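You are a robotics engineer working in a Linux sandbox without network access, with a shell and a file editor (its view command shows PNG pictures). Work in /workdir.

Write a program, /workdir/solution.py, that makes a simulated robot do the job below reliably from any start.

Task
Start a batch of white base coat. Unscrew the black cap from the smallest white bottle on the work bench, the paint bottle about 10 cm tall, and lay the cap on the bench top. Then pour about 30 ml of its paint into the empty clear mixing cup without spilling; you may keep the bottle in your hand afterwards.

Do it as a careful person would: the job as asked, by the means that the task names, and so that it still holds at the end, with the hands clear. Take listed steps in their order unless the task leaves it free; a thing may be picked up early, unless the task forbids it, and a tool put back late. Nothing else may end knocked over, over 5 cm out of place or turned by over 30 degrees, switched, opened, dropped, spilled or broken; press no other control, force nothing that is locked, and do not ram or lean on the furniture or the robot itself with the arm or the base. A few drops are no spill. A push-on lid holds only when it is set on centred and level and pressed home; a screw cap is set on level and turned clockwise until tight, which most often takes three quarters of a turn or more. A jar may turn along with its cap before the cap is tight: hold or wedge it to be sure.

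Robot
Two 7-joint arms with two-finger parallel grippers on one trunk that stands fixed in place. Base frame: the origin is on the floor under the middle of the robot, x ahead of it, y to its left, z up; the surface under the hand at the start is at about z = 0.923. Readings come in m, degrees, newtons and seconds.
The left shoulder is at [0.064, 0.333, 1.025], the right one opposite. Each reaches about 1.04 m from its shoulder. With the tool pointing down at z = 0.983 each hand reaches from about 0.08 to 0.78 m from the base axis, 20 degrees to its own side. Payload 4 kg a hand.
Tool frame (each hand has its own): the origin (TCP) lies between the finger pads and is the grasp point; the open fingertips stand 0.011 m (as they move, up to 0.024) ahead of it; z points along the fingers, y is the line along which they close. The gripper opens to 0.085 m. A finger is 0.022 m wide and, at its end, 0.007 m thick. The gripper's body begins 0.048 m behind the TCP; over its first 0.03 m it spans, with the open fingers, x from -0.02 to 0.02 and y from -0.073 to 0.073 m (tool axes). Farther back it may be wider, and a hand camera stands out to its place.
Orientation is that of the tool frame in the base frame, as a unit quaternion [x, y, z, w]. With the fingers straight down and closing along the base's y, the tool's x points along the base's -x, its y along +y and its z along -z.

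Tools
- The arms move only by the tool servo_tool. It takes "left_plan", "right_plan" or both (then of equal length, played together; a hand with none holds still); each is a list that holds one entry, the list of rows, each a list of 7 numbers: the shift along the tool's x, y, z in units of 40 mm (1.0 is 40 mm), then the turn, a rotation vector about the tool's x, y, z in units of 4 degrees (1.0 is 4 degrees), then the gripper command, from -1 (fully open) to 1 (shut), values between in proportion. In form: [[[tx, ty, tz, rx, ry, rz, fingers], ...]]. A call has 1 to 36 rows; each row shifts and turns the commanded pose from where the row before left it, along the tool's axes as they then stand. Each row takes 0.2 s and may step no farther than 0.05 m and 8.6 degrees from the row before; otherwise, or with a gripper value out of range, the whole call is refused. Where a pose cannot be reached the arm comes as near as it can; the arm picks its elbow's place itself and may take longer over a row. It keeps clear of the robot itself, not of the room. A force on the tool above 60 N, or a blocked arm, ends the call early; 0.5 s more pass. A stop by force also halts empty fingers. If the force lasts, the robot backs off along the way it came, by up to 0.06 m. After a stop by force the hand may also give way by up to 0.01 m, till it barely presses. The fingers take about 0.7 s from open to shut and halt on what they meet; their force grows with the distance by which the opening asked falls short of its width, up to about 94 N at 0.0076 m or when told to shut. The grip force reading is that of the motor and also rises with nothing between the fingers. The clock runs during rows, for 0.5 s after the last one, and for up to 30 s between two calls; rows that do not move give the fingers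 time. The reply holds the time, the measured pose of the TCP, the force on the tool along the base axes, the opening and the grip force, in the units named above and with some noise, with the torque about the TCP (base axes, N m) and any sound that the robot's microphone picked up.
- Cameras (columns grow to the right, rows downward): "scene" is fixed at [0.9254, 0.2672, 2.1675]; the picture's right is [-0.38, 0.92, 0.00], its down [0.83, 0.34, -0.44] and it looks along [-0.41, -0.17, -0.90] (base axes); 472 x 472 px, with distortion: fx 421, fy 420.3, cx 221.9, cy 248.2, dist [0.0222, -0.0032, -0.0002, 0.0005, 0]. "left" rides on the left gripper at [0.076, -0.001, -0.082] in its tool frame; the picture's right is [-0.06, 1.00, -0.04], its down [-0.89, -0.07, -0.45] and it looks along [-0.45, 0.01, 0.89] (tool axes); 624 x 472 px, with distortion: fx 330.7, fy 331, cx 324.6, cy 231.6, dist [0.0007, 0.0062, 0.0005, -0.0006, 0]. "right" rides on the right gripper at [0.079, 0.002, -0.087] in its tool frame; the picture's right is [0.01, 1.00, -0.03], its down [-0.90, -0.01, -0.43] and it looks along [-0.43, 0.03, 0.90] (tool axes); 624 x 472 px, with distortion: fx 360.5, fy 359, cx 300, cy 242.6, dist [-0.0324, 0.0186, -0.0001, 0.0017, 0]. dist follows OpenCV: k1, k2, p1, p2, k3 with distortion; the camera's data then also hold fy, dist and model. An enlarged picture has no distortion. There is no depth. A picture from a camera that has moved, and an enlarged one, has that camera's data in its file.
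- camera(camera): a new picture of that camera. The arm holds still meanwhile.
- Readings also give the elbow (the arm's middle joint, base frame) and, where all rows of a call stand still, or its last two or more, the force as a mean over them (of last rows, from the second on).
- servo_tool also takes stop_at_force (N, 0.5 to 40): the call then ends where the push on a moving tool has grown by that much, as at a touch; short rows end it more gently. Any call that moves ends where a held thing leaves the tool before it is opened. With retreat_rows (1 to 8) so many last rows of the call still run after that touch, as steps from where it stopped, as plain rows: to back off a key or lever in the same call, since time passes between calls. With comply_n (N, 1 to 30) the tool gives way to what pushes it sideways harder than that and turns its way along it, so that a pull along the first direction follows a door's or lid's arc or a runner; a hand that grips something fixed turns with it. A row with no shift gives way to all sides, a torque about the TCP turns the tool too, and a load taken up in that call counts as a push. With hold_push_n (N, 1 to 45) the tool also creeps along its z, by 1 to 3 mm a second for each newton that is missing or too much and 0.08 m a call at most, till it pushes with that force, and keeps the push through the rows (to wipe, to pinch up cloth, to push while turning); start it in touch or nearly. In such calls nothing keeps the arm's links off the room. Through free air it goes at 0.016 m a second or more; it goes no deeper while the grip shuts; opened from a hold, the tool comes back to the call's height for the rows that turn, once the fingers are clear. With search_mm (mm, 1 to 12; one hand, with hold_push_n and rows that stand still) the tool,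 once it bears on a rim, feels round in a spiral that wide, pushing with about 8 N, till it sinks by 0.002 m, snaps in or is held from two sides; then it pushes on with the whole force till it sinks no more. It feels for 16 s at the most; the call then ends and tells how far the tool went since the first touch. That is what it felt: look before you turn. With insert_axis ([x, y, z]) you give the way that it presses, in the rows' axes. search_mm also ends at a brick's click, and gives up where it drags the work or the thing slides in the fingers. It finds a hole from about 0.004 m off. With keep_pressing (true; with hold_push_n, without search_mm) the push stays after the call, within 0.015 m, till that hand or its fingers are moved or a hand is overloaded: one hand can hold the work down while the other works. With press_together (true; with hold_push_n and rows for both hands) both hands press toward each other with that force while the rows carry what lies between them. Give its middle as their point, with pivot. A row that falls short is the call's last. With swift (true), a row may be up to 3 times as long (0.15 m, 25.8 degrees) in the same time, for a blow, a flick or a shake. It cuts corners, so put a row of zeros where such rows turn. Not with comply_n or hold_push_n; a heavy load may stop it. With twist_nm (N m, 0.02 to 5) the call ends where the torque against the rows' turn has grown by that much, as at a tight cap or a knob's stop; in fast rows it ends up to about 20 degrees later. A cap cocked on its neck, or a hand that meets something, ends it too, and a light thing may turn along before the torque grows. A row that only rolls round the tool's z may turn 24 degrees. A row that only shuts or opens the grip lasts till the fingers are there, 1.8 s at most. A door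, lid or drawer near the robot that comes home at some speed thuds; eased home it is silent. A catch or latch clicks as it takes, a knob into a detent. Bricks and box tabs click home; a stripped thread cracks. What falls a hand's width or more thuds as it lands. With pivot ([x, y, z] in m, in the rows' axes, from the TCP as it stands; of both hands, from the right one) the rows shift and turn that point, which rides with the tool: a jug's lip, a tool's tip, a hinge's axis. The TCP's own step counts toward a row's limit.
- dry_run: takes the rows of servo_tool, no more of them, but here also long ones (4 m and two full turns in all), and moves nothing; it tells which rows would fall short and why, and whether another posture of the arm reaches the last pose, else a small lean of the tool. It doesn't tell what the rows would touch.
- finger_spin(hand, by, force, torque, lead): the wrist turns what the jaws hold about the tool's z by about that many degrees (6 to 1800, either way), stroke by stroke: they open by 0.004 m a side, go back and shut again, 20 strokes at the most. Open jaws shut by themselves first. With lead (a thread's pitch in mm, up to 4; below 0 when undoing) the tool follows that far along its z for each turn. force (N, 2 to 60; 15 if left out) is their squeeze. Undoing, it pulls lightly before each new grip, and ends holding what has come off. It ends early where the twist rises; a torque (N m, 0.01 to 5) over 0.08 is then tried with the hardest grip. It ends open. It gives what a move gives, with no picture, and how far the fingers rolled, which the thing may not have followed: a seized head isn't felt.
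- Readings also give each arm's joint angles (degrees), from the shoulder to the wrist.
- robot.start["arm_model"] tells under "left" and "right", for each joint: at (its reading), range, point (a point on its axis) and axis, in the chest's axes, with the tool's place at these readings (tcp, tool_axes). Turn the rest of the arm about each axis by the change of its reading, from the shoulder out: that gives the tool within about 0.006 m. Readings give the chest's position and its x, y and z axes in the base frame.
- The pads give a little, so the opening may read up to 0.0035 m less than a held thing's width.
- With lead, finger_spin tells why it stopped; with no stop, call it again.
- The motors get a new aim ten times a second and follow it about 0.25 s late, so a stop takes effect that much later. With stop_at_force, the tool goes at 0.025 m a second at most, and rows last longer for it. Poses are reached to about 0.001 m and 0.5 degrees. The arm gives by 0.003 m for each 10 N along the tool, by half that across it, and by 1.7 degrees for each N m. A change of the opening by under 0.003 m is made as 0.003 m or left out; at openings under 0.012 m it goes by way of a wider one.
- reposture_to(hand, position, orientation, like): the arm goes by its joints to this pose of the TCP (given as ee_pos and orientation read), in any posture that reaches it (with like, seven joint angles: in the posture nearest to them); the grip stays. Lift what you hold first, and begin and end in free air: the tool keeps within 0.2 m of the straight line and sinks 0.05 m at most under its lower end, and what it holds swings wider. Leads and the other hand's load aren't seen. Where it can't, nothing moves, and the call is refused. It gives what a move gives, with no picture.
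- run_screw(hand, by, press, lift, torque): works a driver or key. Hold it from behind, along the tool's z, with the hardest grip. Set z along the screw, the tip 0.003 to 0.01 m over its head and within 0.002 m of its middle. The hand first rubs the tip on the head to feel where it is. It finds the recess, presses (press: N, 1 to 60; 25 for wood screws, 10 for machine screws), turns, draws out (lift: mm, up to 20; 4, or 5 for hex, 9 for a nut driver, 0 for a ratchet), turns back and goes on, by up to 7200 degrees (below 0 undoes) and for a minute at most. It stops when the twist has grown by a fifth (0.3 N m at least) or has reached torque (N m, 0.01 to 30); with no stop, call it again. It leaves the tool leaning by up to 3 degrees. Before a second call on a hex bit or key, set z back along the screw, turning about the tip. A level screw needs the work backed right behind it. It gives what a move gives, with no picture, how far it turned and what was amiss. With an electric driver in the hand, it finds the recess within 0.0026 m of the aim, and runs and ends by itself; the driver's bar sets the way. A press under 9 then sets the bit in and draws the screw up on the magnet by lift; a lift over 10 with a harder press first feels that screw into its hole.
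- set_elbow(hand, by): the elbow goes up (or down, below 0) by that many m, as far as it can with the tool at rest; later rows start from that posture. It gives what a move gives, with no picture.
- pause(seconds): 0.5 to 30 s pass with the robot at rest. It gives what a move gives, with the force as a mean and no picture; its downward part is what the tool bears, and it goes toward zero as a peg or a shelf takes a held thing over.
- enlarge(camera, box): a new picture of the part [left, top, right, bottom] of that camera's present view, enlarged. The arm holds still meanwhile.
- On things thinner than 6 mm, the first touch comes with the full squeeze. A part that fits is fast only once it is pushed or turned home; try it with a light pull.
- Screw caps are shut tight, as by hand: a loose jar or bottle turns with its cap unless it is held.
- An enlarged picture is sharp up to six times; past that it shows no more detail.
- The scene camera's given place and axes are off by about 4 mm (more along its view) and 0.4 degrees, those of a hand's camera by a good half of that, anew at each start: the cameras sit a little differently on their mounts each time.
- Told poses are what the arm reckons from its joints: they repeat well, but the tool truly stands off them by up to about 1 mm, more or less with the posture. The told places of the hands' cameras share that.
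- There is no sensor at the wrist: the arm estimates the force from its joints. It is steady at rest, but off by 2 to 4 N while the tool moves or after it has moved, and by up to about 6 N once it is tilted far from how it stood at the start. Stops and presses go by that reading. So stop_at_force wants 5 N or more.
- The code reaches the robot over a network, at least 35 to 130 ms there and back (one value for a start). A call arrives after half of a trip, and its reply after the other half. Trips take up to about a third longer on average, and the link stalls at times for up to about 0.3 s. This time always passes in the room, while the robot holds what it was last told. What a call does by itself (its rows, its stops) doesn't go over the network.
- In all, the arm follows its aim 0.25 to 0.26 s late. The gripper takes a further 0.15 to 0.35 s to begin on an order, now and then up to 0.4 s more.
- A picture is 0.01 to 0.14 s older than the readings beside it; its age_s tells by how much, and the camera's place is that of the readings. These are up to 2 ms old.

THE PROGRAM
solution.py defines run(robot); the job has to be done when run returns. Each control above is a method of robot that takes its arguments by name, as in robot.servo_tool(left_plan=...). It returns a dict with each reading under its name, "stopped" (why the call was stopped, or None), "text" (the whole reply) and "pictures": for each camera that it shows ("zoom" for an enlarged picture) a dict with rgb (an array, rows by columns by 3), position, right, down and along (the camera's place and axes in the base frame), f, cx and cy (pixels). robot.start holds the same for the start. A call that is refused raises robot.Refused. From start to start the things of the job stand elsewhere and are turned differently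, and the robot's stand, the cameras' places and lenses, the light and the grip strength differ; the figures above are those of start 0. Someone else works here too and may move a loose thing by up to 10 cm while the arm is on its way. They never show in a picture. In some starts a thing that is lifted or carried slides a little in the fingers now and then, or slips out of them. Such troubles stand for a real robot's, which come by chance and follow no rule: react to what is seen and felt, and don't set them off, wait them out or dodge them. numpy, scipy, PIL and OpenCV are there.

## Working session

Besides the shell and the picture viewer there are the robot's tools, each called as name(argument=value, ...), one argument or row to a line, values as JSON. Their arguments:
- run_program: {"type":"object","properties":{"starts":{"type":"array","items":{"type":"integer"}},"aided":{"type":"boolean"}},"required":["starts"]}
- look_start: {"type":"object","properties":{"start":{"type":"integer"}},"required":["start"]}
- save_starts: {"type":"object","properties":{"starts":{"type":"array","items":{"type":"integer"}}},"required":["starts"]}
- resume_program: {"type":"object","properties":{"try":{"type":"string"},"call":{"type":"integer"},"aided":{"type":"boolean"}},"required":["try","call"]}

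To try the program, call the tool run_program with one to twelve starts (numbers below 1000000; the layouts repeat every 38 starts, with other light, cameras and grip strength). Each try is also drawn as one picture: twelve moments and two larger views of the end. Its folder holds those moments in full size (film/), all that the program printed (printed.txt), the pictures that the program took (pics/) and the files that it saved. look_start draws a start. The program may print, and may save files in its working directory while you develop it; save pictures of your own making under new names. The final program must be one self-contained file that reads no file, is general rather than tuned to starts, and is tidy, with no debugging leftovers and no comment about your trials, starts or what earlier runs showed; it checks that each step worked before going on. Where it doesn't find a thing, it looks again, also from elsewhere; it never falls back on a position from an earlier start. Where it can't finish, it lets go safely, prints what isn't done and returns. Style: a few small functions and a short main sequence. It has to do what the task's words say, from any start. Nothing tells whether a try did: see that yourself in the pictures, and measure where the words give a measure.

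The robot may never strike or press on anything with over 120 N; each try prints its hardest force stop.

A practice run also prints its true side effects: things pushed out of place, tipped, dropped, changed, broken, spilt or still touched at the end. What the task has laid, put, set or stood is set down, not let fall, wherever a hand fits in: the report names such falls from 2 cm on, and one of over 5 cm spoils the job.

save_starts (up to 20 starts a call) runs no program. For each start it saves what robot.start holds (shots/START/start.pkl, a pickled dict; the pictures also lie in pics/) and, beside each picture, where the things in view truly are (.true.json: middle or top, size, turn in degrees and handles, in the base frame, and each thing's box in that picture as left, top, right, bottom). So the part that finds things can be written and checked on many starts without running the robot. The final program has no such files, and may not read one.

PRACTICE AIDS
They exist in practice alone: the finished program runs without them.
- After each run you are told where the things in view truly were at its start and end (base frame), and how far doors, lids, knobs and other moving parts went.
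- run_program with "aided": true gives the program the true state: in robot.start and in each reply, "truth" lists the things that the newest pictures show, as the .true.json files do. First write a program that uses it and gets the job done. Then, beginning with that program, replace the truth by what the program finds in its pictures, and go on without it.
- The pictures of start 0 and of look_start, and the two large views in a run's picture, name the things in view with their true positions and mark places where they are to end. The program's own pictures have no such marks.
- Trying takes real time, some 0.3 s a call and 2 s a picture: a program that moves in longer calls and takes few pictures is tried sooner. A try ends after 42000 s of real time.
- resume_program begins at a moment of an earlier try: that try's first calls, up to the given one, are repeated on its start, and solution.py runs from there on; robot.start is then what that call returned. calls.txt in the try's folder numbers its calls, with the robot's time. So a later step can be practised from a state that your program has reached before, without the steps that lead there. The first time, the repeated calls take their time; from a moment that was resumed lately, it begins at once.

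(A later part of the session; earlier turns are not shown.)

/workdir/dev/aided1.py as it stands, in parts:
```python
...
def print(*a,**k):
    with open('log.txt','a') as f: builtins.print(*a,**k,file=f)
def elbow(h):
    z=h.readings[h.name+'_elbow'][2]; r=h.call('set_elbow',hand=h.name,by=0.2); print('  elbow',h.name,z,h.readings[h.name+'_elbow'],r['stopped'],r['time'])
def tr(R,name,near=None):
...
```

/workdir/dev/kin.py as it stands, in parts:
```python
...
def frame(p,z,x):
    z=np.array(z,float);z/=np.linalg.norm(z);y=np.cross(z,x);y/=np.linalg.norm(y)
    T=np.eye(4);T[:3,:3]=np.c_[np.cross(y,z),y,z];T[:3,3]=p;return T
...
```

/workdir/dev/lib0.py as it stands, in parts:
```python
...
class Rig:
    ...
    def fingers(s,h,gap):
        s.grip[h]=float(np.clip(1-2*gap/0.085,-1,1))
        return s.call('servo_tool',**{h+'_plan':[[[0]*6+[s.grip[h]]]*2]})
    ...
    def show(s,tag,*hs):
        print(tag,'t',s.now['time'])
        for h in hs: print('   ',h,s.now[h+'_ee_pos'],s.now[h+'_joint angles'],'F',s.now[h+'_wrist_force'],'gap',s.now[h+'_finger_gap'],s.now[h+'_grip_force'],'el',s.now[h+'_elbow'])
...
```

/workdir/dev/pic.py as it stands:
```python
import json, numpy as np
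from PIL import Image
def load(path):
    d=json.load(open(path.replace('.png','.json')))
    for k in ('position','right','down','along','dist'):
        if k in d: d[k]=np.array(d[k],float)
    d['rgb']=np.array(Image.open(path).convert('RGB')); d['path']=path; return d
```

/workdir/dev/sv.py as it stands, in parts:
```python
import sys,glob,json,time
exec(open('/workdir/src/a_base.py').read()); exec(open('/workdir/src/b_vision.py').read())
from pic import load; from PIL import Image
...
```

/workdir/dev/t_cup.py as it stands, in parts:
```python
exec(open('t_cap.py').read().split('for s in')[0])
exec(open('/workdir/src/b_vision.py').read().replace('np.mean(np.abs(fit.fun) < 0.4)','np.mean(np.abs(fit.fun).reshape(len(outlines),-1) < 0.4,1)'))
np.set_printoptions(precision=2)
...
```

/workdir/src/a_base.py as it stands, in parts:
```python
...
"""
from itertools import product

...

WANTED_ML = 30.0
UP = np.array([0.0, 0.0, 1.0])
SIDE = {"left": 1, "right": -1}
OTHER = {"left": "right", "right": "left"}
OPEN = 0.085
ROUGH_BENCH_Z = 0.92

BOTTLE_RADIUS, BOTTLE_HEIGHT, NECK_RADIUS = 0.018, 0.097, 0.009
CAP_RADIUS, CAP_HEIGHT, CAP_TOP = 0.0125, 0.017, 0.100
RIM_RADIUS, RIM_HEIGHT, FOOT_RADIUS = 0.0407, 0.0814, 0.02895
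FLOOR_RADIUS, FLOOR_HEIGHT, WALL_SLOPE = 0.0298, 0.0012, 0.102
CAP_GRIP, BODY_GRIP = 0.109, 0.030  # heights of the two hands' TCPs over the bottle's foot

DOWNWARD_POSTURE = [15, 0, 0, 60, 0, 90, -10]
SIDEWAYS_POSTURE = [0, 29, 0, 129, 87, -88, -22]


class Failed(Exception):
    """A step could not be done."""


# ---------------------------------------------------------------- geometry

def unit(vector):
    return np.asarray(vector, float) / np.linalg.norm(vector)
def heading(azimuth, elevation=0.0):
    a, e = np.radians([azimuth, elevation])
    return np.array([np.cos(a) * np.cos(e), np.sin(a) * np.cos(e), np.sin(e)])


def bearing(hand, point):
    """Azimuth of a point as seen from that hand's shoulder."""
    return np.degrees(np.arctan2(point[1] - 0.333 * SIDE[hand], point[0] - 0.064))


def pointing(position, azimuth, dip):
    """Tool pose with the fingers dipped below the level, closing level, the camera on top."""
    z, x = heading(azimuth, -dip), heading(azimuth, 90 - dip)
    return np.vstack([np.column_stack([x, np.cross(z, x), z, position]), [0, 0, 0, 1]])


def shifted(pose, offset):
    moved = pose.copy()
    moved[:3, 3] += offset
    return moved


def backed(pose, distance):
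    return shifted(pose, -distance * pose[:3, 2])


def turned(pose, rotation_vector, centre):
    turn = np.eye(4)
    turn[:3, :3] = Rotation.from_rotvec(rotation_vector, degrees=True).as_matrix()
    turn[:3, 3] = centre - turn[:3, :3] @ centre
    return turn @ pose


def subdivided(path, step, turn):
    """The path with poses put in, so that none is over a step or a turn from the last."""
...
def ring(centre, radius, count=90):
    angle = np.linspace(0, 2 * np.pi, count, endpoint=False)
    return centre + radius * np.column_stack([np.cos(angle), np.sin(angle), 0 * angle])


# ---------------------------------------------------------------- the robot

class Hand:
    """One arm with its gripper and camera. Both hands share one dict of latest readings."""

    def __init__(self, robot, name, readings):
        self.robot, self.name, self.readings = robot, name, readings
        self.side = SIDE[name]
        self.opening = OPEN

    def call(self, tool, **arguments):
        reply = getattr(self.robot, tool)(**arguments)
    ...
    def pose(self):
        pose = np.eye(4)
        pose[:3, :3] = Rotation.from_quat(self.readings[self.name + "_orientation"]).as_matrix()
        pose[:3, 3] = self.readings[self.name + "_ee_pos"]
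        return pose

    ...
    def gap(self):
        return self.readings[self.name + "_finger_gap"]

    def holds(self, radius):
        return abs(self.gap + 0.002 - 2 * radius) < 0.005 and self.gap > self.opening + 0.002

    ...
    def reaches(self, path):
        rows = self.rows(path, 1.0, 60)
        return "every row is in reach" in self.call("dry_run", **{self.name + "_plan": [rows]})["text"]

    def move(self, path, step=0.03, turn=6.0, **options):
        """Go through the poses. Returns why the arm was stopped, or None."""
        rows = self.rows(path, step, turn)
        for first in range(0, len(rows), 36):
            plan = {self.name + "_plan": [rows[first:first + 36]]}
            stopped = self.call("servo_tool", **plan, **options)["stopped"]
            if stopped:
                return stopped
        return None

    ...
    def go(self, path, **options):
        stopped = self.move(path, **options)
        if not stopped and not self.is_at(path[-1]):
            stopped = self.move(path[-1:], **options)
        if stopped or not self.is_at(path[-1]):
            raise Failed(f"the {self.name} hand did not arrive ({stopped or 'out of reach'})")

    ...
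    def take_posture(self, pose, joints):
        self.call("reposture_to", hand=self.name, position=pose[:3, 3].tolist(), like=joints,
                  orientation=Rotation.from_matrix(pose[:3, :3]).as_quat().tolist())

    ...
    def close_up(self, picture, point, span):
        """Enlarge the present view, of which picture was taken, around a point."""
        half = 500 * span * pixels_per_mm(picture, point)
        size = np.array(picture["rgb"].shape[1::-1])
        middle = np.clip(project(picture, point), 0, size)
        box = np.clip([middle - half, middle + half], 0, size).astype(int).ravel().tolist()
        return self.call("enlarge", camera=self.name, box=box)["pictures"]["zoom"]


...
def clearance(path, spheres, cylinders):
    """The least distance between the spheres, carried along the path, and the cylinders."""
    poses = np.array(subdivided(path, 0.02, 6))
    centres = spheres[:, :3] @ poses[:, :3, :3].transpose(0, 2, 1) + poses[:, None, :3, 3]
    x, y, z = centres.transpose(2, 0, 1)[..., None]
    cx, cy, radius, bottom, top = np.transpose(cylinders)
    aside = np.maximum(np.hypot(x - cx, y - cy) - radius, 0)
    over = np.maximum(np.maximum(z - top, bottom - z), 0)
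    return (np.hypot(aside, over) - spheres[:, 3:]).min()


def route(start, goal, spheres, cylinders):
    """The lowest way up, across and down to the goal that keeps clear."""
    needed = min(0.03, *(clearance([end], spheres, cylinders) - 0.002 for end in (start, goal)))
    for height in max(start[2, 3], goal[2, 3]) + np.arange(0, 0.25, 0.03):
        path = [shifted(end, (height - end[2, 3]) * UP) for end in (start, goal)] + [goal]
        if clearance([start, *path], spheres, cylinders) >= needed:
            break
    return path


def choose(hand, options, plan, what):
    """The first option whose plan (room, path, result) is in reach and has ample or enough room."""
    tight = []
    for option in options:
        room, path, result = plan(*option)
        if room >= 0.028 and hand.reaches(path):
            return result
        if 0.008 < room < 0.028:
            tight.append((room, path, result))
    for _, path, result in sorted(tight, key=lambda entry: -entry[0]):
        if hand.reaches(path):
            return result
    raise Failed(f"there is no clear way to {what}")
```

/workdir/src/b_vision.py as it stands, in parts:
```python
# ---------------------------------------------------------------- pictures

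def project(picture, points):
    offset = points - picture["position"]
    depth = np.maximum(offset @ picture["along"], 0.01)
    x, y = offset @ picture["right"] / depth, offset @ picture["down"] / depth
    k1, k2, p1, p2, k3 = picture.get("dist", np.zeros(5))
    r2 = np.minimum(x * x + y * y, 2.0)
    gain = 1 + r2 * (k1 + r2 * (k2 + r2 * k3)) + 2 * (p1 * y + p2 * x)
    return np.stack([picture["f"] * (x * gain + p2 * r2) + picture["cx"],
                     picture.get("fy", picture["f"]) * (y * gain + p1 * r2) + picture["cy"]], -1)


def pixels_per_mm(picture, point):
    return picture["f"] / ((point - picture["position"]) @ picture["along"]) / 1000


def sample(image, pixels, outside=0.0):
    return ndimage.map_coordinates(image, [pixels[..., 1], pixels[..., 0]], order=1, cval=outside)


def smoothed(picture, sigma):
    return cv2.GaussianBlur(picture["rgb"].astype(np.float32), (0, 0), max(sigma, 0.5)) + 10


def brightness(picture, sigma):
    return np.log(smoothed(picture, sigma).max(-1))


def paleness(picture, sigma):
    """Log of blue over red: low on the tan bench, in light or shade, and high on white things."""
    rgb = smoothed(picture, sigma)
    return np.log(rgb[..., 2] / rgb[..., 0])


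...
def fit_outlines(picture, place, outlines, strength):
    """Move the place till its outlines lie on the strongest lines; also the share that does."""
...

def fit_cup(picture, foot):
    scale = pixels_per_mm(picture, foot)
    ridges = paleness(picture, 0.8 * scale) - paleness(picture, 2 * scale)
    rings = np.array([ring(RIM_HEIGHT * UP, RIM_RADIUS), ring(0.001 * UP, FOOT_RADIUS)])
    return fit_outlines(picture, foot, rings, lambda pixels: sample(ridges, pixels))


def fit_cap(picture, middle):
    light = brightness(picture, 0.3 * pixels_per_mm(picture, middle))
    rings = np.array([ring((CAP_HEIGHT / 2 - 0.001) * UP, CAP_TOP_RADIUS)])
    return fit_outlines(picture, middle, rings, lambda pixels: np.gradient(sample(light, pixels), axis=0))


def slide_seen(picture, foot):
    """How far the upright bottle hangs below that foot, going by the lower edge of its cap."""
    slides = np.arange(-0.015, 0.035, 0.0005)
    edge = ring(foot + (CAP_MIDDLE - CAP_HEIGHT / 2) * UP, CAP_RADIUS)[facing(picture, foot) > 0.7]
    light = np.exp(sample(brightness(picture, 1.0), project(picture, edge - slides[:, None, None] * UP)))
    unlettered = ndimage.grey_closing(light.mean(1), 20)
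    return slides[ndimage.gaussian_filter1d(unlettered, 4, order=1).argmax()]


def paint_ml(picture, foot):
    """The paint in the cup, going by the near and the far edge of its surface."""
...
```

```bash
cd /workdir && python3 - <<'EOF'
s=open('src/a_base.py').read()
a=s.index('# ---------------------------------------------------------------- the robot')
head=s[:a]
head=head.replace('''SIDE = {"left": 1, "right": -1}
OTHER = {"left": "right", "right": "left"}
OPEN = 0.085
ROUGH_BENCH_Z = 0.92
''','''OPEN, AJAR = 0.085, 0.048
ROUGH_BENCH_Z = 0.92
''').replace('CAP_RADIUS, CAP_HEIGHT, CAP_TOP = 0.0125, 0.017, 0.100','CAP_RADIUS, CAP_TOP_RADIUS, CAP_HEIGHT, CAP_MIDDLE = 0.0125, 0.01205, 0.017, 0.0915')
head=head.replace('0.0298, 0.0012, 0.102','0.0298, 0.0023, 0.102').replace('''CAP_GRIP, BODY_GRIP = 0.109, 0.030  # heights of the two hands' TCPs over the bottle's foot''','''BODY_GRIP = 0.030  # height of the pouring hand's TCP over the bottle's foot''')
head=head.replace('''-88, -22]
''','''-88, -22]
LOOKOUTS = [(0.34, 0.13, 1.30, 65), (0.62, 0.14, 1.30, 52),  # x, y to the hand's side, z, dip
            (0.54, 0.30, 1.36, 52), (0.43, 0.28, 1.36, 58)]
''').replace('''    """A step could not be done."""
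''','''    """A step could not be done."""


class Lost(Failed):
    """A thing is not where it was thought to be, so it has to be looked for again."""
''')
i=head.index('def bearing'); j=head.index('def pointing')
head=head[:i]+head[j:]
head=head.replace('''def turned(''','''def placed(pose, points):
    return points @ pose[:3, :3].T + pose[:3, 3]


def turned(''')
open('src/a_base.py','w').write(head)

s=open('src/b_vision.py').read()
s=s.replace('''def fit_cup(picture, foot):
''','''def camera_error(picture, pose):
    """How far off, in tool axes, the camera sees its own open fingertips; zero if unclear."""
    edges = np.vstack([np.linspace([-0.011, OPEN / 2, -0.011], [-0.011, OPEN / 2, 0.006], 20),
                       np.linspace([-0.006, OPEN / 2, 0.011], [0.006, OPEN / 2, 0.011], 20)])
    tips = np.array([edges, edges * [1, -1, 1]]) @ pose[:3, :3].T
    tcp, share = fit_dark_outlines(picture, pose[:3, 3], tips)
    return (tcp - pose[:3, 3]) @ pose[:3, :3] * (share > 0.9)


def fit_cap(picture, middle):
    return fit_dark_outlines(picture, middle, ring((CAP_HEIGHT / 2 - 0.001) * UP, CAP_TOP_RADIUS)[None])


def fit_cup(picture, foot):
''')
i=s.index('def fit_cap(picture, middle):\n    light'); j=s.index('def slide_seen')
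s=s[:i]+s[j:]
s=s.replace('''def camera_error''','''def fit_dark_outlines(picture, place, outlines):
    light = brightness(picture, 0.3 * pixels_per_mm(picture, place))
    return fit_outlines(picture, place, outlines, lambda pixels: np.gradient(sample(light, pixels), axis=0))


def camera_error''')
s=s.replace('''    return fit_outlines(picture, foot, rings, lambda pixels: sample(ridges, pixels))
''','''    fits = [fit_outlines(picture, guess, rings, lambda pixels: sample(ridges, pixels))
            for guess in (foot, *ring(foot, 0.006, 6))]
    return max(fits, key=lambda fit: fit[1])
''')
s+='''# ---------------------------------------------------------------- surveying the bench

def floor_plan(cell, z=0.0):
    return np.mgrid[0.2:1.0:cell, -0.5:0.5:cell, 0:1].T[0] + np.multiply.outer(z, [[UP]])


def pixel_maps(picture, pose):
    """What each pixel of a hand camera's picture is like; NaN where the fingers hide the view."""
    rgb, pale = smoothed(picture, 1.0), paleness(picture, 2.5)
    ahead = project(picture, np.mgrid[0.3:0.85:0.01, -0.3:0.3:0.01, 0:1].T + ROUGH_BENCH_Z * UP)
    tints = sample(pale, ahead, np.nan)
    warmest = ahead[tints < np.nanpercentile(tints, 10) + 0.07]
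    bench = [np.median(sample(channel, warmest)) for channel in cv2.split(rgb)]
    light = rgb.max(-1) / bench[0]
    dark = np.clip((0.75 - light) / 0.25, 0, 1)
    maps = {"light": light,
            "bare": (np.ptp(np.log(rgb / bench), axis=-1) < 0.1) & (light > 0.6),
            "blob": ndimage.gaussian_filter(dark, 5) - ndimage.gaussian_filter(dark, 16),
            "ridge": np.clip((paleness(picture, 1.0) - pale) / 0.015, -1, 1)}
    hidden = np.zeros(light.shape, np.uint8)
    for sphere in finger_spheres(OPEN):
        centre = placed(pose, sphere[:3])
        radius = 1150 * sphere[3] * pixels_per_mm(picture, centre)
        cv2.circle(hidden, project(picture, centre).astype(int).tolist(), int(radius), 1, -1)
    return {key: np.where(hidden, np.nan, image).astype(np.float32) for key, image in maps.items()}


class Survey:
    """Pictures of the bench from several places, and what they agree on."""

    def __init__(self, views):
        self.views = views

    def each(self, key, points):
        return np.array([sample(view[key], project(view, points), np.nan) for view in self.views])

    def mean(self, key, points, least=1):
        values = self.each(key, points)
        return np.nansum(values, 0) / np.maximum(np.isfinite(values).sum(0), least)

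    def black(self, points):
        light = self.each("light", points)
        return ((light < 0.68).sum(0) >= 2) & ~(light > 0.68).any(0)

    def bare_spots(self, z):
        plan = floor_plan(0.004, z)
        room = 0.004 * ndimage.distance_transform_edt(np.pad(self.mean("bare", plan) > 0.4, 1))
        return plan[::5, ::5][room[1:-1:5, 1:-1:5] > 0.055]

    def bench_top(self):
        bare = self.mean("bare", floor_plan(0.004, ROUGH_BENCH_Z), 2) > 0.6
        bare = np.uint8(ndimage.binary_opening(bare, iterations=5))
        return cv2.fillConvexPoly(bare, cv2.convexHull(cv2.findNonZero(bare)), 1) > 0

    def capped_things(self):
        """Rows of x, y and top for whatever stands on the bench and has a black part."""
        space = floor_plan(0.004, ROUGH_BENCH_Z + np.arange(0.02, 0.24, 0.008))
        gaps = np.cumsum(self.mean("bare", space) - 0.12, 0) > 0
        tops = (space[..., 2] * (self.black(space) & ~gaps)).max(0) * self.bench_top()
        tops *= ndimage.binary_opening(tops > ROUGH_BENCH_Z + 0.065)
        things = []
        while tops.any():
            apex = space[0][tops == tops.max()][0]
            near = (np.linalg.norm(space[0] - apex, axis=-1) < 0.045) & (tops > 0)
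            things.append([*space[0][near].mean(0)[:2], tops.max()])
            tops[near] = 0
        return np.reshape(things, (-1, 3))

    def best_cap(self, points):
        score = self.mean("blob", points, 3) * self.black(points)
        return points[score == score.max()][0], score.max()

    def bottle(self, things):
        """The foot of the short thing that has the clearest black cap on a white body."""
        around = np.mgrid[-0.012:0.013:0.002, -0.012:0.013:0.002, -0.04:0:0.002].T
        best, foot = 0.5, None
        for top in things[things[:, 2] < ROUGH_BENCH_Z + 0.14]:
            cap, score = self.best_cap(top + around)
            body = cap - np.outer(np.arange(0.025, 0.08, 0.005), UP)
            white = (self.each("light", body) > 0.55) & (self.each("bare", body) < 0.5)
            score *= min(4 * white.sum() / np.isfinite(self.each("light", body)).sum(), 1.5)
            if score > best:
                best, foot = score, cap - CAP_MIDDLE * UP
        if foot is None:
            raise Lost("the paint bottle is not to be seen")
        return foot

    def cup(self, z):
        radii = 0.002 * np.hypot(*np.mgrid[-23:24, -23:24])
        rim = np.clip(1 - np.abs(radii - RIM_RADIUS) / 0.0015, 0, 1)
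        plan = floor_plan(0.002, z)
        ridges = self.each("ridge", plan + RIM_HEIGHT * UP)
        votes = [ndimage.maximum_filter(cv2.filter2D(np.nan_to_num(ridge), -1, rim / rim.sum()), 3)
                 for ridge in ridges]
        score = sum(votes) / np.maximum(np.isfinite(ridges).sum(0), 2)
        if score.max() < 0.45:
            raise Lost("the mixing cup is not to be seen")
        return plan[score == score.max()][0]

    def loose_cap(self, z):
        """The middle of a cap that lies on the bench or on something flat."""
        space = floor_plan(0.004, z + np.arange(0.008, 0.04, 0.004))
        low = ~ndimage.binary_dilation(self.black(floor_plan(0.004, z + 0.075)), iterations=8)
        middle, score = self.best_cap(space[:, self.bench_top() & low])
        if score < 0.35:
            raise Lost("the cap is not to be seen")
        return middle


'''
open('src/b_vision.py','w').write(s)
EOF
cat > src/c_robot.py <<'EOF'
# ---------------------------------------------------------------- keeping clear

def finger_spheres(gap):
    """Rows of x, y, z, radius in the tool frame."""
    finger = [(0, gap / 2 + 0.003, 0.012, 0.013), (0, gap / 2 + 0.008, -0.015, 0.02),
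              (0, gap / 4 + 0.03, -0.05, 0.026)]
    return np.vstack([finger, np.multiply(finger, [1, -1, 1, 1])])


def hand_spheres(gap):
    """Spheres that cover the fingers, the gripper's body, the camera and the wrist."""
    return np.vstack([finger_spheres(gap), (0.082, 0, -0.092, 0.027), (0, 0, -0.31, 0.07),
                      [(0, y, -0.08, 0.028) for y in (-0.04, 0.04)],
                      [(0.055, y, -0.155, 0.03) for y in (-0.025, 0.025)],
                      [(0, 0, z, 0.05) for z in (-0.11, -0.15, -0.19, -0.23, -0.27)]])


def held_spheres(pose, foot, radii):
    """Spheres, in the frame of a tool at that pose, up the axis of a thing standing at foot."""
    axis = foot + np.outer(0.0125 * np.arange(len(radii)), UP)
    return np.column_stack([placed(np.linalg.inv(pose), axis), radii])


def as_cylinders(poses, spheres):
    """Upright cylinders (x, y, radius, bottom, top) round the spheres of a hand at those poses."""
    return [(x, y, radius, z - radius, z + radius) for pose in poses
            for (x, y, z), radius in zip(placed(pose, spheres[:, :3]), spheres[:, 3])]


def clearance(path, spheres, cylinders):
    """The least distance between the spheres, carried along the path, and the cylinders."""
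    centres = np.array([placed(pose, spheres[:, :3]) for pose in subdivided(path, 0.02, 6)])
    x, y, z = centres.transpose(2, 0, 1)[..., None]
    cx, cy, radius, bottom, top = np.reshape(cylinders, (-1, 5)).T
    aside = np.maximum(np.hypot(x - cx, y - cy) - radius, 0)
    over = np.maximum(np.maximum(z - top, bottom - z), 0)
    return (np.hypot(aside, over) - spheres[:, 3:]).min(initial=1.0)


def route(start, goal, spheres, cylinders):
    """The lowest way up, across and down to the goal that keeps clear."""
    needed = min(0.04, *(clearance([end], spheres, cylinders) - 0.002 for end in (start, goal)))
    for height in np.arange(ROUGH_BENCH_Z, ROUGH_BENCH_Z + 0.4, 0.03):
        path = [shifted(end, max(height - end[2, 3], 0) * UP) for end in (start, goal)] + [goal]
        if clearance([start, *path], spheres, cylinders) >= needed:
            break
    return path


def choose(hand, options, plan, what):
    """The first option whose plan (room, path, result) is in reach and has ample or enough room."""
    tight = []
    for option in options:
        room, path, result = plan(*option)
        room = room if hand.at_ease(path) else min(room, 0.014)
        if room >= 0.028 and hand.reaches(path):
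            return result
        if 0.008 < room < 0.028:
            tight.append((room, path, result))
    for _, path, result in sorted(tight, key=lambda entry: -entry[0]):
        if hand.reaches(path):
            return result
    raise Failed(f"there is no clear way to {what}")


# ---------------------------------------------------------------- the robot

class Hand:
    """One arm with its gripper and camera. Both hands share one dict of latest readings."""

    def __init__(self, robot, name, readings):
        self.robot, self.name, self.readings = robot, name, readings
        self.side = 1 if name == "left" else -1
        self.shoulder = np.array([0.064, 0.333 * self.side, 1.025])
        self.camera_error = np.zeros(3)
        self.opening = OPEN
        self.load = None

    def call(self, tool, **arguments):
        reply = getattr(self.robot, tool)(**arguments)
        self.readings.update(reply)
        return reply

    @property
    def pose(self):
        pose = np.eye(4)
        pose[:3, :3] = Rotation.from_quat(self.readings[self.name + "_orientation"]).as_matrix()
        pose[:3, 3] = self.readings[self.name + "_ee_pos"]
        return pose

    @property
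    def gap(self):
        return self.readings[self.name + "_finger_gap"]

    @property
    def laden(self):
        return self.load is not None and self.gap > self.opening + 0.002

    @property
    def foot(self):
        """The place of what the hand holds."""
        return placed(self.pose, self.load[0, :3])

    @property
    def spheres(self):
        return np.vstack([hand_spheres(self.gap)] + ([self.load] if self.laden else []))

    @property
    def cylinders(self):
        return as_cylinders([self.pose], self.spheres)

    def bearing(self, point):
        x, y, _ = point - self.shoulder
        return np.degrees(np.arctan2(y, x))

    def at_ease(self, path):
        """Whether the wrist keeps to where the arm is neither folded up nor stretched out."""
        x, y, z = np.transpose([backed(pose, 0.31)[:3, 3] - self.shoulder for pose in path])
        reach = np.linalg.norm([x, y, z], axis=0)
        return np.hypot(x, y).min() > 0.19 and reach.min() > 0.3 and reach.max() < 0.71

    def rows(self, path, step, turn):
        poses = subdivided([self.pose, *path], step, turn)
        steps = [np.linalg.inv(a) @ b for a, b in zip(poses, poses[1:])] or [np.eye(4)] * 2
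        return [[*(s[:3, 3] / 0.04).tolist(),
                 *(Rotation.from_matrix(s[:3, :3]).as_rotvec(degrees=True) / 4).tolist(),
                 1 - 2 * self.opening / OPEN] for s in steps]

    def reaches(self, path):
        plan = {self.name + "_plan": [self.rows(path, 1.0, 60)]}
        return "every row is in reach" in self.call("dry_run", **plan)["text"]

    def move(self, path, step=0.025, turn=5.0, **options):
        """Go through the poses. Returns why the arm was stopped, or None."""
        rows = self.rows(path, step, turn)
        for first in range(0, len(rows), 36):
            plan = {self.name + "_plan": [rows[first:first + 36]]}
            stopped = self.call("servo_tool", **plan, **options)["stopped"]
            if self.load is not None and (not self.laden or "left the tool" in str(stopped)):
                self.load = None
                raise Lost(f"the {self.name} hand has lost what it held")
            if stopped:
                return stopped
        return None

    def is_at(self, pose):
        miss = np.abs(self.pose - pose)
        return miss[:3, 3].max() < 0.005 and miss.max() < 0.05

    def go(self, path, **options):
        stopped = self.move(path, **options)
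        if not stopped and not self.is_at(path[-1]):
            stopped = self.move(path[-1:], **options)
        if stopped or not self.is_at(path[-1]):
            raise Failed(f"the {self.name} hand did not arrive ({stopped or 'out of reach'})")

    def travel(self, goal, cylinders):
        self.go(route(self.pose, goal, self.spheres, cylinders))
        self.raise_elbow()

    def raise_elbow(self):
        if self.readings[self.name + "_elbow"][2] < self.shoulder[2] + 0.2:
            self.call("set_elbow", hand=self.name, by=0.15)

    def take_posture(self, pose, joints):
        self.call("reposture_to", hand=self.name, position=pose[:3, 3].tolist(), like=joints,
                  orientation=Rotation.from_matrix(pose[:3, :3]).as_quat().tolist())

    def grip(self, opening, load=None):
        """Set the fingers. With the spheres of a load, check from now on that they hold it."""
        self.opening, self.load = opening, load
        self.move([])

    def corrected(self, picture):
        return {**picture, "position": picture["position"] - self.pose[:3, :3] @ self.camera_error}

    def picture(self):
        picture = self.call("camera", camera=self.name)["pictures"][self.name]
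        if self.opening == OPEN and not self.camera_error.any():
            self.camera_error = camera_error(picture, self.pose)
        return self.corrected(picture)

    def close_up(self, picture, point, span):
        """Enlarge the present view, of which picture was taken, around a point."""
        half = 500 * span * pixels_per_mm(picture, point)
        size = np.array(picture["rgb"].shape[1::-1])
        middle = np.clip(project(picture, point), 0, size)
        box = np.clip([middle - half, middle + half], 0, size).astype(int).ravel().tolist()
        return self.corrected(self.call("enlarge", camera=self.name, box=box)["pictures"]["zoom"])

    def look_around(self, shift):
        """Views from the lookouts, which are shifted ahead, outward and up by so much."""
        places = (np.array(LOOKOUTS)[:, :3] + shift) * [1, self.side, 1]
        poses = [pointing(place, self.bearing(place) / 2, lookout[3])
                 for place, lookout in zip(places, LOOKOUTS)]
        self.grip(OPEN)
        self.take_posture(poses[0], DOWNWARD_POSTURE)
        views = []
        for pose in poses:
            self.move([pose])
            picture = self.picture()
            views.append({**picture, **pixel_maps(picture, self.pose)})
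        return views


EOF
cat > src/d_job.py <<'EOF'
# ---------------------------------------------------------------- the steps of the job

class Bench:
    """Where things stand, as last seen."""

    def __init__(self, survey):
        things = survey.capped_things()
        self.bottle = survey.bottle(things)
        self.z = self.bottle[2]
        self.cup = survey.cup(self.z)
        self.spots = survey.bare_spots(self.z)
        self.bystanders = [(x, y, 0.033, 0, top + 0.01) for x, y, top in things
                           if np.hypot(*(self.bottle[:2] - [x, y])) > 0.025]

    @property
    def obstacles(self):
        return self.bystanders + [(*self.cup[:2], RIM_RADIUS + 0.002, 0, self.z + RIM_HEIGHT)]

    def spots_near(self, point):
        order = np.argsort(np.linalg.norm(self.spots - point, axis=1))
        return [np.array([x, y, self.z]) for x, y, _ in self.spots[order]]


def cap_grasp(middle, azimuth=0.0, dip=90.0):
    return backed(pointing(middle + 0.0005 * UP, azimuth, dip), 0.016)


def body_grasp(hand, foot):
    return pointing(foot + BODY_GRIP * UP, -90 * hand.side, 0)


def meeting_place(capper, holder, bench):
    """Where the bottle is to hang for both hands to work on it: over bare bench, if that can be."""
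    def cost(foot):
        above, beside = backed(cap_grasp(foot + CAP_MIDDLE * UP), 0.04), body_grasp(holder, foot)
        room = min(clearance([backed(beside, 0.15), beside], hand_spheres(OPEN), bench.bystanders),
                   clearance([above], np.array([[0, 0, 0, 0.11]]), bench.bystanders))
        off_bare = np.linalg.norm((bench.spots - foot)[:, :2], axis=1).min(initial=1.0)
        return (100 * max(0.03 - room, 0) + 10 * (not capper.at_ease([above]))
                + off_bare + 0.2 * np.linalg.norm(foot - bench.bottle))

    return min((np.array([x, y * capper.side, bench.z + 0.125])
                for x in np.arange(0.38, 0.51, 0.02) for y in np.arange(-0.06, 0.13, 0.02)), key=cost)


def close_in(hand, middle, obstacles, destination, what):
    """Put the open fingers round the cap that is about there. Returns its middle and the dip."""
    def plan(dip, yaw):
        grasp = cap_grasp(middle, hand.bearing(middle) + yaw, dip)
        way = route(hand.pose, backed(grasp, 0.07), hand.spheres, obstacles)
        return (clearance([hand.pose, *way, grasp], hand.spheres, obstacles),
                [*way, grasp, way[-1], cap_grasp(destination, 0, dip)], (way, grasp, dip))

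    dips = (90, 75, 60, 50) if what == "bottle" else (90,)
    way, grasp, dip = choose(hand, product(dips, (0, 30, -30, 60, -60, 90, -90)), plan, "take the " + what)
    found = middle
    for path in (way, [grasp]):
        hand.go([shifted(pose, found - middle) for pose in path])
        found, share = fit_cap(hand.picture(), found)
        if share < 0.55 or np.linalg.norm(found - middle) > 0.025:
            raise Lost(f"the {what} is no longer where it was seen")
    hand.go([shifted(grasp, found - middle)])
    return found, dip


def lift_bottle(capper, holder, bench):
    meeting = meeting_place(capper, holder, bench) + CAP_MIDDLE * UP
    obstacles = bench.obstacles + holder.cylinders
    middle, dip = close_in(capper, bench.bottle + CAP_MIDDLE * UP, obstacles, meeting, "bottle")
    bench.z = middle[2] - CAP_MIDDLE
    capper.grip(0, held_spheres(capper.pose, middle - CAP_MIDDLE * UP, BOTTLE_PROFILE))
    capper.go([shifted(capper.pose, 0.015 * UP), backed(capper.pose, 0.07)], step=0.015)
    capper.travel(cap_grasp(meeting, 0, dip), obstacles)


def hand_over(capper, holder, bench):
    holder.travel(backed(body_grasp(holder, capper.foot), 0.1), bench.obstacles + capper.cylinders)
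    foot = capper.foot - max(slide_seen(holder.picture(), capper.foot), 0) * UP
    grasp = body_grasp(holder, foot)
    holder.go([backed(grasp, 0.05), grasp])
    holder.grip(0.027, held_spheres(grasp, foot, BOTTLE_PROFILE))
    capper.grip(AJAR)


def withdraw(hand):
    """Back off from whatever is between the fingers, and rise over the things on the bench."""
    clear = backed(hand.pose, 0.07)
    if hand.pose[2, 3] < ROUGH_BENCH_Z + 0.28:
        hand.move([clear, shifted(clear, (ROUGH_BENCH_Z + 0.32 - clear[2, 3]) * UP)])


def take_bottle(hands):
    """Get the bottle into one hand, held from the side. Returns the free hand, that one and the bench."""
    for shift in ([0, 0, 0], [0.03, 0.02, -0.02], [0.06, -0.02, -0.04], [0, 0.04, 0]):
        try:
            bench = Bench(Survey([view for hand in hands for view in hand.look_around(shift)]))
            capper, holder = hands if bench.bottle[1] > 0 else hands[::-1]
            ready = pointing([0.38, 0.26 * holder.side, ROUGH_BENCH_Z + 0.36], -100 * holder.side, 0)
            holder.take_posture(ready, SIDEWAYS_POSTURE)
            lift_bottle(capper, holder, bench)
            hand_over(capper, holder, bench)
            return capper, holder, bench
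        except Lost as trouble:
            print(f"Looking again: {trouble}.")
            for hand in hands:
                withdraw(hand)
    raise Failed("the paint bottle could not be taken")


def unscrew(capper, holder):
    """Ends with the cap off the bottle, and in the capper's fingers unless it slipped out."""
    for _ in range(4):
        capper.grip(AJAR)
        above = backed(cap_grasp(holder.foot + CAP_MIDDLE * UP), 0.04)
        capper.go([above])
        middle = holder.foot + (CAP_MIDDLE - slide_seen(holder.picture(), holder.foot)) * UP
        grasp = backed(cap_grasp(middle), 0.001)
        capper.go([grasp])
        capper.grip(2 * NECK_RADIUS + 0.002)
        if capper.gap < 2 * CAP_RADIUS - 0.003:
            capper.go([above])
            return
        reply = capper.call("finger_spin", hand=capper.name, by=-1080, force=40, lead=-3, torque=2)
        if not holder.laden:
            raise Failed("the bottle slipped out while its cap was turned")
        if "still held" in str(reply["stopped"]):
            with suppress(Lost):
                capper.grip(0, held_spheres(grasp, middle - CAP_HEIGHT / 2 * UP, CAP_PROFILE))
                capper.go([backed(capper.pose, 0.035), above])
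            return
    raise Failed("the cap does not come off")


def set_down(hand, bench, obstacles):
    """Lower what the hand holds on to a bare spot till it touches, and let go. Returns the spot."""
    def plan(spot, yaw):
        rest = shifted(turned(hand.pose, yaw * hand.side * UP, hand.foot), spot - hand.foot)
        way = route(hand.pose, shifted(rest, 0.06 * UP), hand.spheres, obstacles) + [rest]
        spheres = np.vstack([hand_spheres(AJAR), hand.load])
        return clearance([hand.pose, *way], spheres, obstacles), way, way

    options = product(bench.spots_near(hand.foot)[:60], (-30, 20, -80))
    *way, rest = choose(hand, options, plan, "set it down")
    hand.go(way + [shifted(rest, 0.018 * UP)])
    if not hand.move([shifted(rest, -0.012 * UP)], step=0.002, stop_at_force=6):
        raise Failed("the bench top was not felt")
    spot = np.array([*hand.foot[:2], bench.z])
    hand.grip(AJAR)
    hand.go(way[-1:])
    return spot


def look_again(hand, holder, bench, find):
    """Move the bottle out of the view and search the bench with the free hand."""
    withdraw(hand)
    aside = body_grasp(holder, np.array([0.38, 0.3 * holder.side, bench.z + 0.25]))
    holder.travel(aside, bench.obstacles + hand.cylinders)
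    for shift in ([0.02, -0.15, -0.03], [0, 0, 0]):
        with suppress(Lost):
            return find(Survey(hand.look_around(shift)), bench.z)
    return find(Survey(hand.look_around([0, -0.22, -0.05])), bench.z)


def lay_cap(capper, holder, bench):
    holder.go([backed(holder.pose, 0.15)], step=0.015)
    for _ in range(3):
        try:
            if not capper.laden:
                seen = look_again(capper, holder, bench, Survey.loose_cap)
                middle, _ = close_in(capper, seen, bench.obstacles + holder.cylinders, seen + 0.07 * UP, "cap")
                capper.grip(0, held_spheres(capper.pose, middle - CAP_HEIGHT / 2 * UP, CAP_PROFILE))
                capper.go([backed(capper.pose, 0.06)])
            middle = set_down(capper, bench, bench.obstacles + holder.cylinders) + CAP_HEIGHT / 2 * UP
            found, share = fit_cap(capper.picture(), middle)
            if share > 0.5 and np.linalg.norm(found - middle) < 0.015:
                return
        except Lost as trouble:
            print(f"Looking again: {trouble}.")
    raise Failed("the cap could not be laid down")


def pour_pose(cup, azimuth, swing, tilt):
    """The holder's pose with the bottle's lip over the middle of the cup, lower as it tilts."""
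    towards = heading(azimuth + swing)
    lip = cup + (RIM_HEIGHT + np.interp(tilt, [0, 45, 60, 75, 90], [0.265, 0.105, 0.065, 0.038, 0.025])) * UP
    upright = pointing(lip - NECK_RADIUS * towards - (BOTTLE_HEIGHT - BODY_GRIP) * UP, azimuth, 0)
    return turned(upright, tilt * np.cross(UP, towards), lip)


def plan_pour(holder, bench):
    """The holder's way to the cup and through the pour, and its azimuth and swing there."""
    def plan(yaw, swing):
        aim = holder.bearing(bench.cup) - yaw * holder.side, swing * holder.side
        tilts = [pour_pose(bench.cup, *aim, tilt) for tilt in (0, 45, 60, 75, 90, 105)]
        way = [shifted(holder.pose, (tilts[0] - holder.pose)[2, 3] * UP), *tilts]
        room = min(clearance(way, holder.spheres, bench.bystanders),
                   clearance(way, holder.spheres, bench.obstacles) + 0.018)
        return room, way, (way, aim)

    return choose(holder, product((20, 0, 40, 60, -20, 80), (-50, 50, -70, 70, -30, 30, 0)), plan, "pour")


def plan_watch(watcher, holder, bench, pouring):
    """The way to a pose from which the camera looks into the cup's side, clear of the pour."""
    busy = as_cylinders(subdivided([holder.pose, *pouring], 0.1, 30), holder.spheres)
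    blinds = bench.bystanders + as_cylinders(pouring[-3:-1], holder.spheres)
    obstacles = bench.obstacles + holder.cylinders

    def plan(distance, yaw):
        azimuth = watcher.bearing(bench.cup) - yaw * watcher.side
        post = backed(pointing(bench.cup + 0.02 * UP, azimuth, 25), distance)
        way = route(watcher.pose, post, watcher.spheres, obstacles)
        sight = np.linspace([*bench.cup + 0.01 * UP, 0.03], [*placed(post, [0.076, 0, -0.082]), 0], 20)
        return min(clearance([watcher.pose, *way], watcher.spheres, obstacles),
                   clearance([post], watcher.spheres, busy),
                   clearance([np.eye(4)], sight, blinds) + 0.02), way, way

    return choose(watcher, product((0.2, 0.28, 0.36), (40, 20, 60, 0, 80, -20)), plan, "watch the cup")


def dose(holder, pose_at, level):
    """Tilt by degrees till the level is right. Ripples hide the level, so the last steps rest."""
    holder.go([pose_at(60), pose_at(68)], step=0.01, turn=2)
    tilt, ml = 68.0, level()
    while ml < WANTED_ML - 1.5:
        tilt += min(2.0, (WANTED_ML - ml) / ML_PER_DEGREE)
        if tilt > 108:
            raise Failed(f"only {ml:.0f} ml are seen in the cup")
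        holder.go([pose_at(tilt)], step=0.01, turn=2)
        holder.call("pause", seconds=1.5)
        ml = max(ml, level())
        if ml > WANTED_ML - 15:
            holder.go([pose_at(tilt - 8)], step=0.01, turn=2)
            holder.call("pause", seconds=3)
            ml = level()
    return ml


def pour_at_cup(holder, watcher, bench):
    def close_up():
        return watcher.close_up(view, bench.cup + 0.05 * UP, 0.15)

    def level():
        picture = close_up()
        if np.linalg.norm(fit_cup(picture, cup)[0] - cup) > 0.006:
            raise Lost("the cup has been moved")
        return paint_ml(picture, cup)

    aside = pointing([0.48, 0.33 * watcher.side, bench.z + 0.33], 0, 60)
    watcher.travel(aside, bench.obstacles + holder.cylinders)
    way, aim = plan_pour(holder, bench)
    watcher.go(plan_watch(watcher, holder, bench, way))
    holder.go(way[:2], step=0.015, turn=3)
    holder.raise_elbow()
    view = watcher.picture()
    cup, share = fit_cup(close_up(), np.array([*bench.cup[:2], bench.z]))
    if share < 0.42 or abs(cup[2] - bench.z) > 0.007:
        raise Lost("the cup is no longer where it was seen")
    pose_at = partial(pour_pose, cup, *aim)
    try:
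        holder.go([pose_at(45)], step=0.015, turn=3)
        return dose(holder, pose_at, level)
    finally:
        tilt = np.degrees(np.arccos(np.clip(holder.pose[2, 0], -1, 1)))
        holder.go([pose_at(less) for less in (90, 75, 60, 45, 0) if less <= tilt], step=0.01, turn=2)


def pour(holder, watcher, bench):
    for _ in range(2):
        try:
            return pour_at_cup(holder, watcher, bench)
        except Lost as trouble:
            if not holder.laden:
                raise
            print(f"Looking again: {trouble}.")
            bench.cup = look_again(watcher, holder, bench, Survey.cup)
    return pour_at_cup(holder, watcher, bench)


def run(robot):
    readings = dict(robot.start)
    hands = [Hand(robot, name, readings) for name in ("left", "right")]
    to_do = ["unscrew the cap", "lay the cap on the bench", "pour the paint"]
    try:
        capper, holder, bench = take_bottle(hands)
        unscrew(capper, holder)
        to_do.pop(0)
        lay_cap(capper, holder, bench)
        to_do.pop(0)
        print(f"Done: the cap lies on the bench and the cup holds {pour(holder, capper, bench):.0f} ml.")
    except (Failed, robot.Refused) as trouble:
        print(f"Not done: {', '.join(to_do)}; {trouble}.")
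EOF
sed -i 's/^WANTED_ML = 30.0/WANTED_ML, ML_PER_DEGREE = 30.0, 3.2/; s/^from itertools import product/from contextlib import suppress\nfrom functools import partial\nfrom itertools import product/; s/^BODY_GRIP = /BOTTLE_PROFILE, CAP_PROFILE = [0.018] + [0.02] * 5 + [0.018, 0.013], [0.013] * 2\nBODY_GRIP = /' src/a_base.py
cat > dev/harness.py <<'EOF'


# ======== dev harness
np.set_printoptions(precision=4,suppress=True,linewidth=200)
_R={}
def log(*a):
    with open('log.txt','a') as f: print(round(_R.get('r',{}).get('time',0),1),*a,file=f)
def _wrap(name,owner=None,show=lambda r:r):
    f=getattr(owner,name) if owner else globals()[name]
    def g(*a,**k):
        try: r=f(*a,**k)
        except Exception as e: log(name,'RAISED',repr(e)); raise
        log(name,show(r)); return r
    setattr(owner,name,g) if owner else globals().__setitem__(name,g)
for _n in ('camera_error','fit_cap','fit_cup','slide_seen','paint_ml','meeting_place','close_in','set_down','hand_over','unscrew'): _wrap(_n)
_wrap('plan_pour',show=lambda r:r[1]); _wrap('plan_watch',show=lambda r:r[-1][:3,3])
for _n in ('bottle','cup','loose_cap'): _wrap(_n,Survey)
_wrap('capped_things',Survey,lambda r:r.round(3).tolist())
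_call=Hand.call
def _c(self,tool,**k):
    _R['r']=self.readings; r=_call(self,tool,**k)
    if tool not in ('dry_run','camera','enlarge','pause'):
        log('   ',tool,self.name,self.pose[:3,3],'tilt',round(np.degrees(np.arccos(min(self.pose[2,0],1))),1),'gap',self.gap,np.round(self.readings[self.name+'_joint angles']).astype(int),'elbow',self.readings[self.name+'_elbow'][2],r.get('stopped') or '')
    return r
Hand.call=_c
_choose=choose
def choose(hand,options,plan,what):
    def p(*o):
        room,path,res=plan(*o); return room,path,(res,o,room,hand.at_ease(path))
    res,*info=_choose(hand,options,p,what); log('choose',what,hand.name,info); return res
EOF
cat > build.sh <<'EOF'
#!/bin/sh
cd /workdir; cat src/a_base.py src/b_vision.py src/c_robot.py src/d_job.py "$@" > solution.py; python3 -m py_compile solution.py; rm -rf __pycache__
EOF
chmod +x build.sh; ./build.sh dev/harness.py
cat > dev/t_sv.py <<'EOF'
import sys,glob,json,time,pickle
exec(''.join(open(f'/workdir/src/{n}.py').read() for n in ('a_base','b_vision','c_robot','d_job')))
from pic import load
np.set_printoptions(precision=1,suppress=True,linewidth=170)
def cam(p):
    T=np.eye(4); T[:3]=np.c_[p['right'],p['down'],p['along'],p['position']]; return T
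def hand_pose(s,p):
    h='left' if 'left' in p['path'] else 'right'; S=pickle.load(open(f'/workdir/shots/{s}/start.pkl','rb'))
    return cam(p)@np.linalg.inv(cam(S['pictures'][h]))@Hand(None,h,S).pose
def view(s,f):
    p=load(f); P=hand_pose(s,p); p['position']=p['position']-P[:3,:3]@camera_error(p,P); return {**p,**pixel_maps(p,P)}
if __name__=='__main__':
  for s in range(4,16):
    d=f'/workdir/runs/007_start{s}'; T=json.load(open(d+'/seen.json')); ft=lambda n:np.array([*T[n]['centre'][:2],T[n]['foot_top_z'][0]])
    fs=sorted(glob.glob(d+'/pics/*.png')); fs=[f for f in fs if '/000_' in f and 'scene' not in f]+[f for f in fs if '/000_' not in f][:4]
    t0=time.time(); S=Survey([view(s,f) for f in fs])
    try: b=Bench(S); print(s,(b.bottle-ft('white paint bottle'))*1000,(b.cup-ft('mixing cup'))*1000,len(b.spots),len(b.bystanders),round(time.time()-t0,1))
    except Lost as e: print(s,e)
  from PIL import Image
  v=S.views[3]; im=v['rgb'].copy(); im[np.isnan(v['light']),0]=160; Image.fromarray(im).save('m.png')
EOF
cd dev; python3 t_sv.py
```

```text
4 [ 1.1 -0.8 -0.5] [ 1.  -1.  -0.5] 481 22 2.1
5 [ 0.  -0.  -4.5] [ 3.   1.  -4.5] 436 21 2.0
6 [ 0.8 -0.9  1.5] [-1.  -2.   1.5] 507 22 1.9
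7 [ 1.5 -0.5 -1.5] [-1.  -1.  -1.5] 421 24 1.9
8 [ 0.6  0.1 -2.5] [ 0.   0.  -2.5] 475 14 1.9
9 [-1.5  0.6 -2.5] [ 2.   2.  -2.5] 534 25 2.0
10 [ 4.   5.  -7.5] [ 0.   2.  -7.5] 526 15 1.8
11 [-2.  -0.  -4.5] [ 3.   1.  -4.5] 545 19 2.0
12 [0.  1.  0.5] [ 0.  -2.   0.5] 263 9 1.9
13 [ 0.6  0.6 -4.5] [ 1.   1.  -4.5] 246 6 2.0
14 [ 1.5  0.5 -1.5] [ 2.  -1.  -1.5] 547 4 1.9
15 [-0.2  0.2  0.5] [-2.  -1.   0.5] 507 23 2.1
```

View /workdir/dev/m.png

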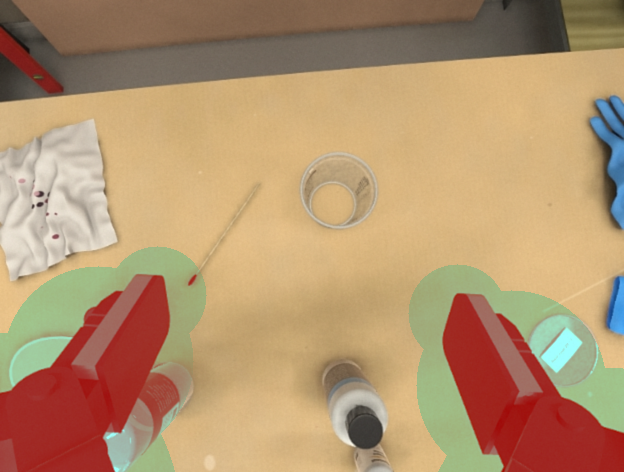

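```bash
cd /workdir && sed -i 's/radius = 1150 \* sphere/radius = 850 * sphere/; s/        return cv2.fillConvexPoly(bare, cv2.convexHull(cv2.findNonZero(bare)), 1) > 0/        hull = cv2.fillConvexPoly(bare, cv2.convexHull(cv2.findNonZero(bare)), 1)\n        return ndimage.binary_erosion(hull, iterations=4)/' src/b_vision.py && cd dev && sed -i 's/len(b.bystanders),round(time.time()-t0,1))/[(round(x*100),round(y*100),round((t-b.z)*100)) for x,y,_,_,t in b.bystanders])/' t_sv.py && python3 t_sv.py; ../build.sh dev/harness.py
```

```text
4 [ 1.1 -0.8 -0.5] [-1.  -1.  -0.5] 483 [(88, -36, 24), (89, -29, 24), (57, 33, 23), (89, -24, 22), (90, -20, 21), (90, -15, 20), (56, 15, 19), (88, -41, 19), (91, -10, 18), (53, -41, 17), (59, -42, 17), (91, -3, 16), (92, 1, 15), (61, -44, 13), (92, 6, 13), (93, 15, 13), (55, 35, 13), (66, 39, 10), (61, 41, 10), (68, 41, 8)]
5 [ 0.9  1.4 -4.5] [ 3.   1.  -4.5] 455 [(53, 16, 20), (88, 1, 19), (54, 36, 15), (52, -37, 13), (56, 39, 11)]
6 [ 0.4 -1.   1.5] [-1.  -2.   1.5] 504 [(89, 14, 25), (89, -33, 24), (52, 36, 24), (89, -29, 23), (89, 7, 23), (90, 21, 23), (89, -26, 22), (89, 1, 21), (89, -11, 21), (55, 39, 21), (89, -3, 20), (58, -38, 19), (53, 16, 19), (90, 24, 19), (88, -46, 17), (90, 34, 17), (90, 39, 15), (55, -41, 12), (51, -39, 12), (62, -38, 10)]
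7 [ 1.5 -0.5 -1.5] [-1.  -1.  -1.5] 426 [(90, -40, 26), (90, -34, 26), (90, -29, 26), (90, -19, 23), (90, -14, 22), (90, -45, 21), (90, -10, 21), (90, 8, 21), (90, -5, 20), (91, 15, 20), (90, 1, 19), (54, 18, 19), (90, -2, 18), (91, 20, 18), (55, 37, 18), (91, 24, 17), (61, 40, 14), (63, 43, 11), (54, 40, 10)]
8 [ 0.6  0.1 -2.5] [ 0.   0.  -2.5] 454 [(89, -6, 22), (88, -38, 21), (89, -11, 19), (89, 0, 19), (52, 11, 19), (88, -42, 15), (52, 32, 15), (59, 36, 13), (50, 35, 12), (61, 38, 10), (53, 38, 10)]
9 [-1.5  0.6 -2.5] [ 0.   0.  -2.5] 534 [(94, -43, 24), (93, -36, 24), (93, -32, 24), (93, -27, 24), (93, -22, 24), (91, 11, 23), (90, 18, 22), (92, -17, 21), (94, -48, 20), (92, -9, 20), (91, -2, 20), (91, 3, 20), (90, 22, 20), (92, -14, 20), (89, 37, 20), (92, 0, 19), (54, 17, 19), (90, 27, 19), (90, 31, 18), (52, 38, 18), (59, 42, 16), (54, 40, 16), (89, 42, 14), (62, 44, 10)]
10 [ 4.   5.  -7.5] [ 0.   2.  -7.5] 530 [(90, -41, 26), (90, -33, 26), (58, 36, 22), (90, -46, 21), (57, 15, 21), (59, 39, 18), (65, 37, 13), (66, 39, 13)]
11 [ 1.7 -2.1 -2.5] [ 1.   1.  -2.5] 541 [(54, 33, 23), (91, 31, 23), (90, 44, 23), (91, 24, 23), (92, 16, 22), (91, 38, 22), (92, 21, 21), (93, 8, 20), (93, 1, 19), (57, 12, 19), (94, -6, 17), (95, -26, 16), (95, -20, 15), (62, 36, 13), (70, -40, 12), (58, 40, 12)]
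12 [0.  1.  0.5] [ 0.  -2.   0.5] 263 [(87, 29, 25), (90, 31, 22), (86, 9, 20), (93, 32, 19), (78, -47, 15), (83, -46, 13), (86, -46, 12), (88, -47, 10)]
13 [ 0.6  0.6 -4.5] [ 1.   1.  -4.5] 245 [(87, 37, 26), (91, 40, 26), (94, 42, 23), (89, 18, 20), (92, 19, 17), (89, -27, 14)]
14 [ 1.5  0.5 -1.5] [ 2.  -1.  -1.5] 549 [(63, -13, 20), (66, -35, 16), (64, -32, 15), (58, -37, 10)]
15 [-0.2  0.2  0.5] [-2.  -1.   0.5] 502 [(85, -39, 25), (86, -33, 25), (52, 14, 25), (56, 34, 24), (86, -30, 23), (88, -16, 20), (88, -11, 20), (58, 37, 20), (65, 37, 17), (68, -29, 16), (53, -40, 13), (67, 38, 10), (49, -40, 9)]
```

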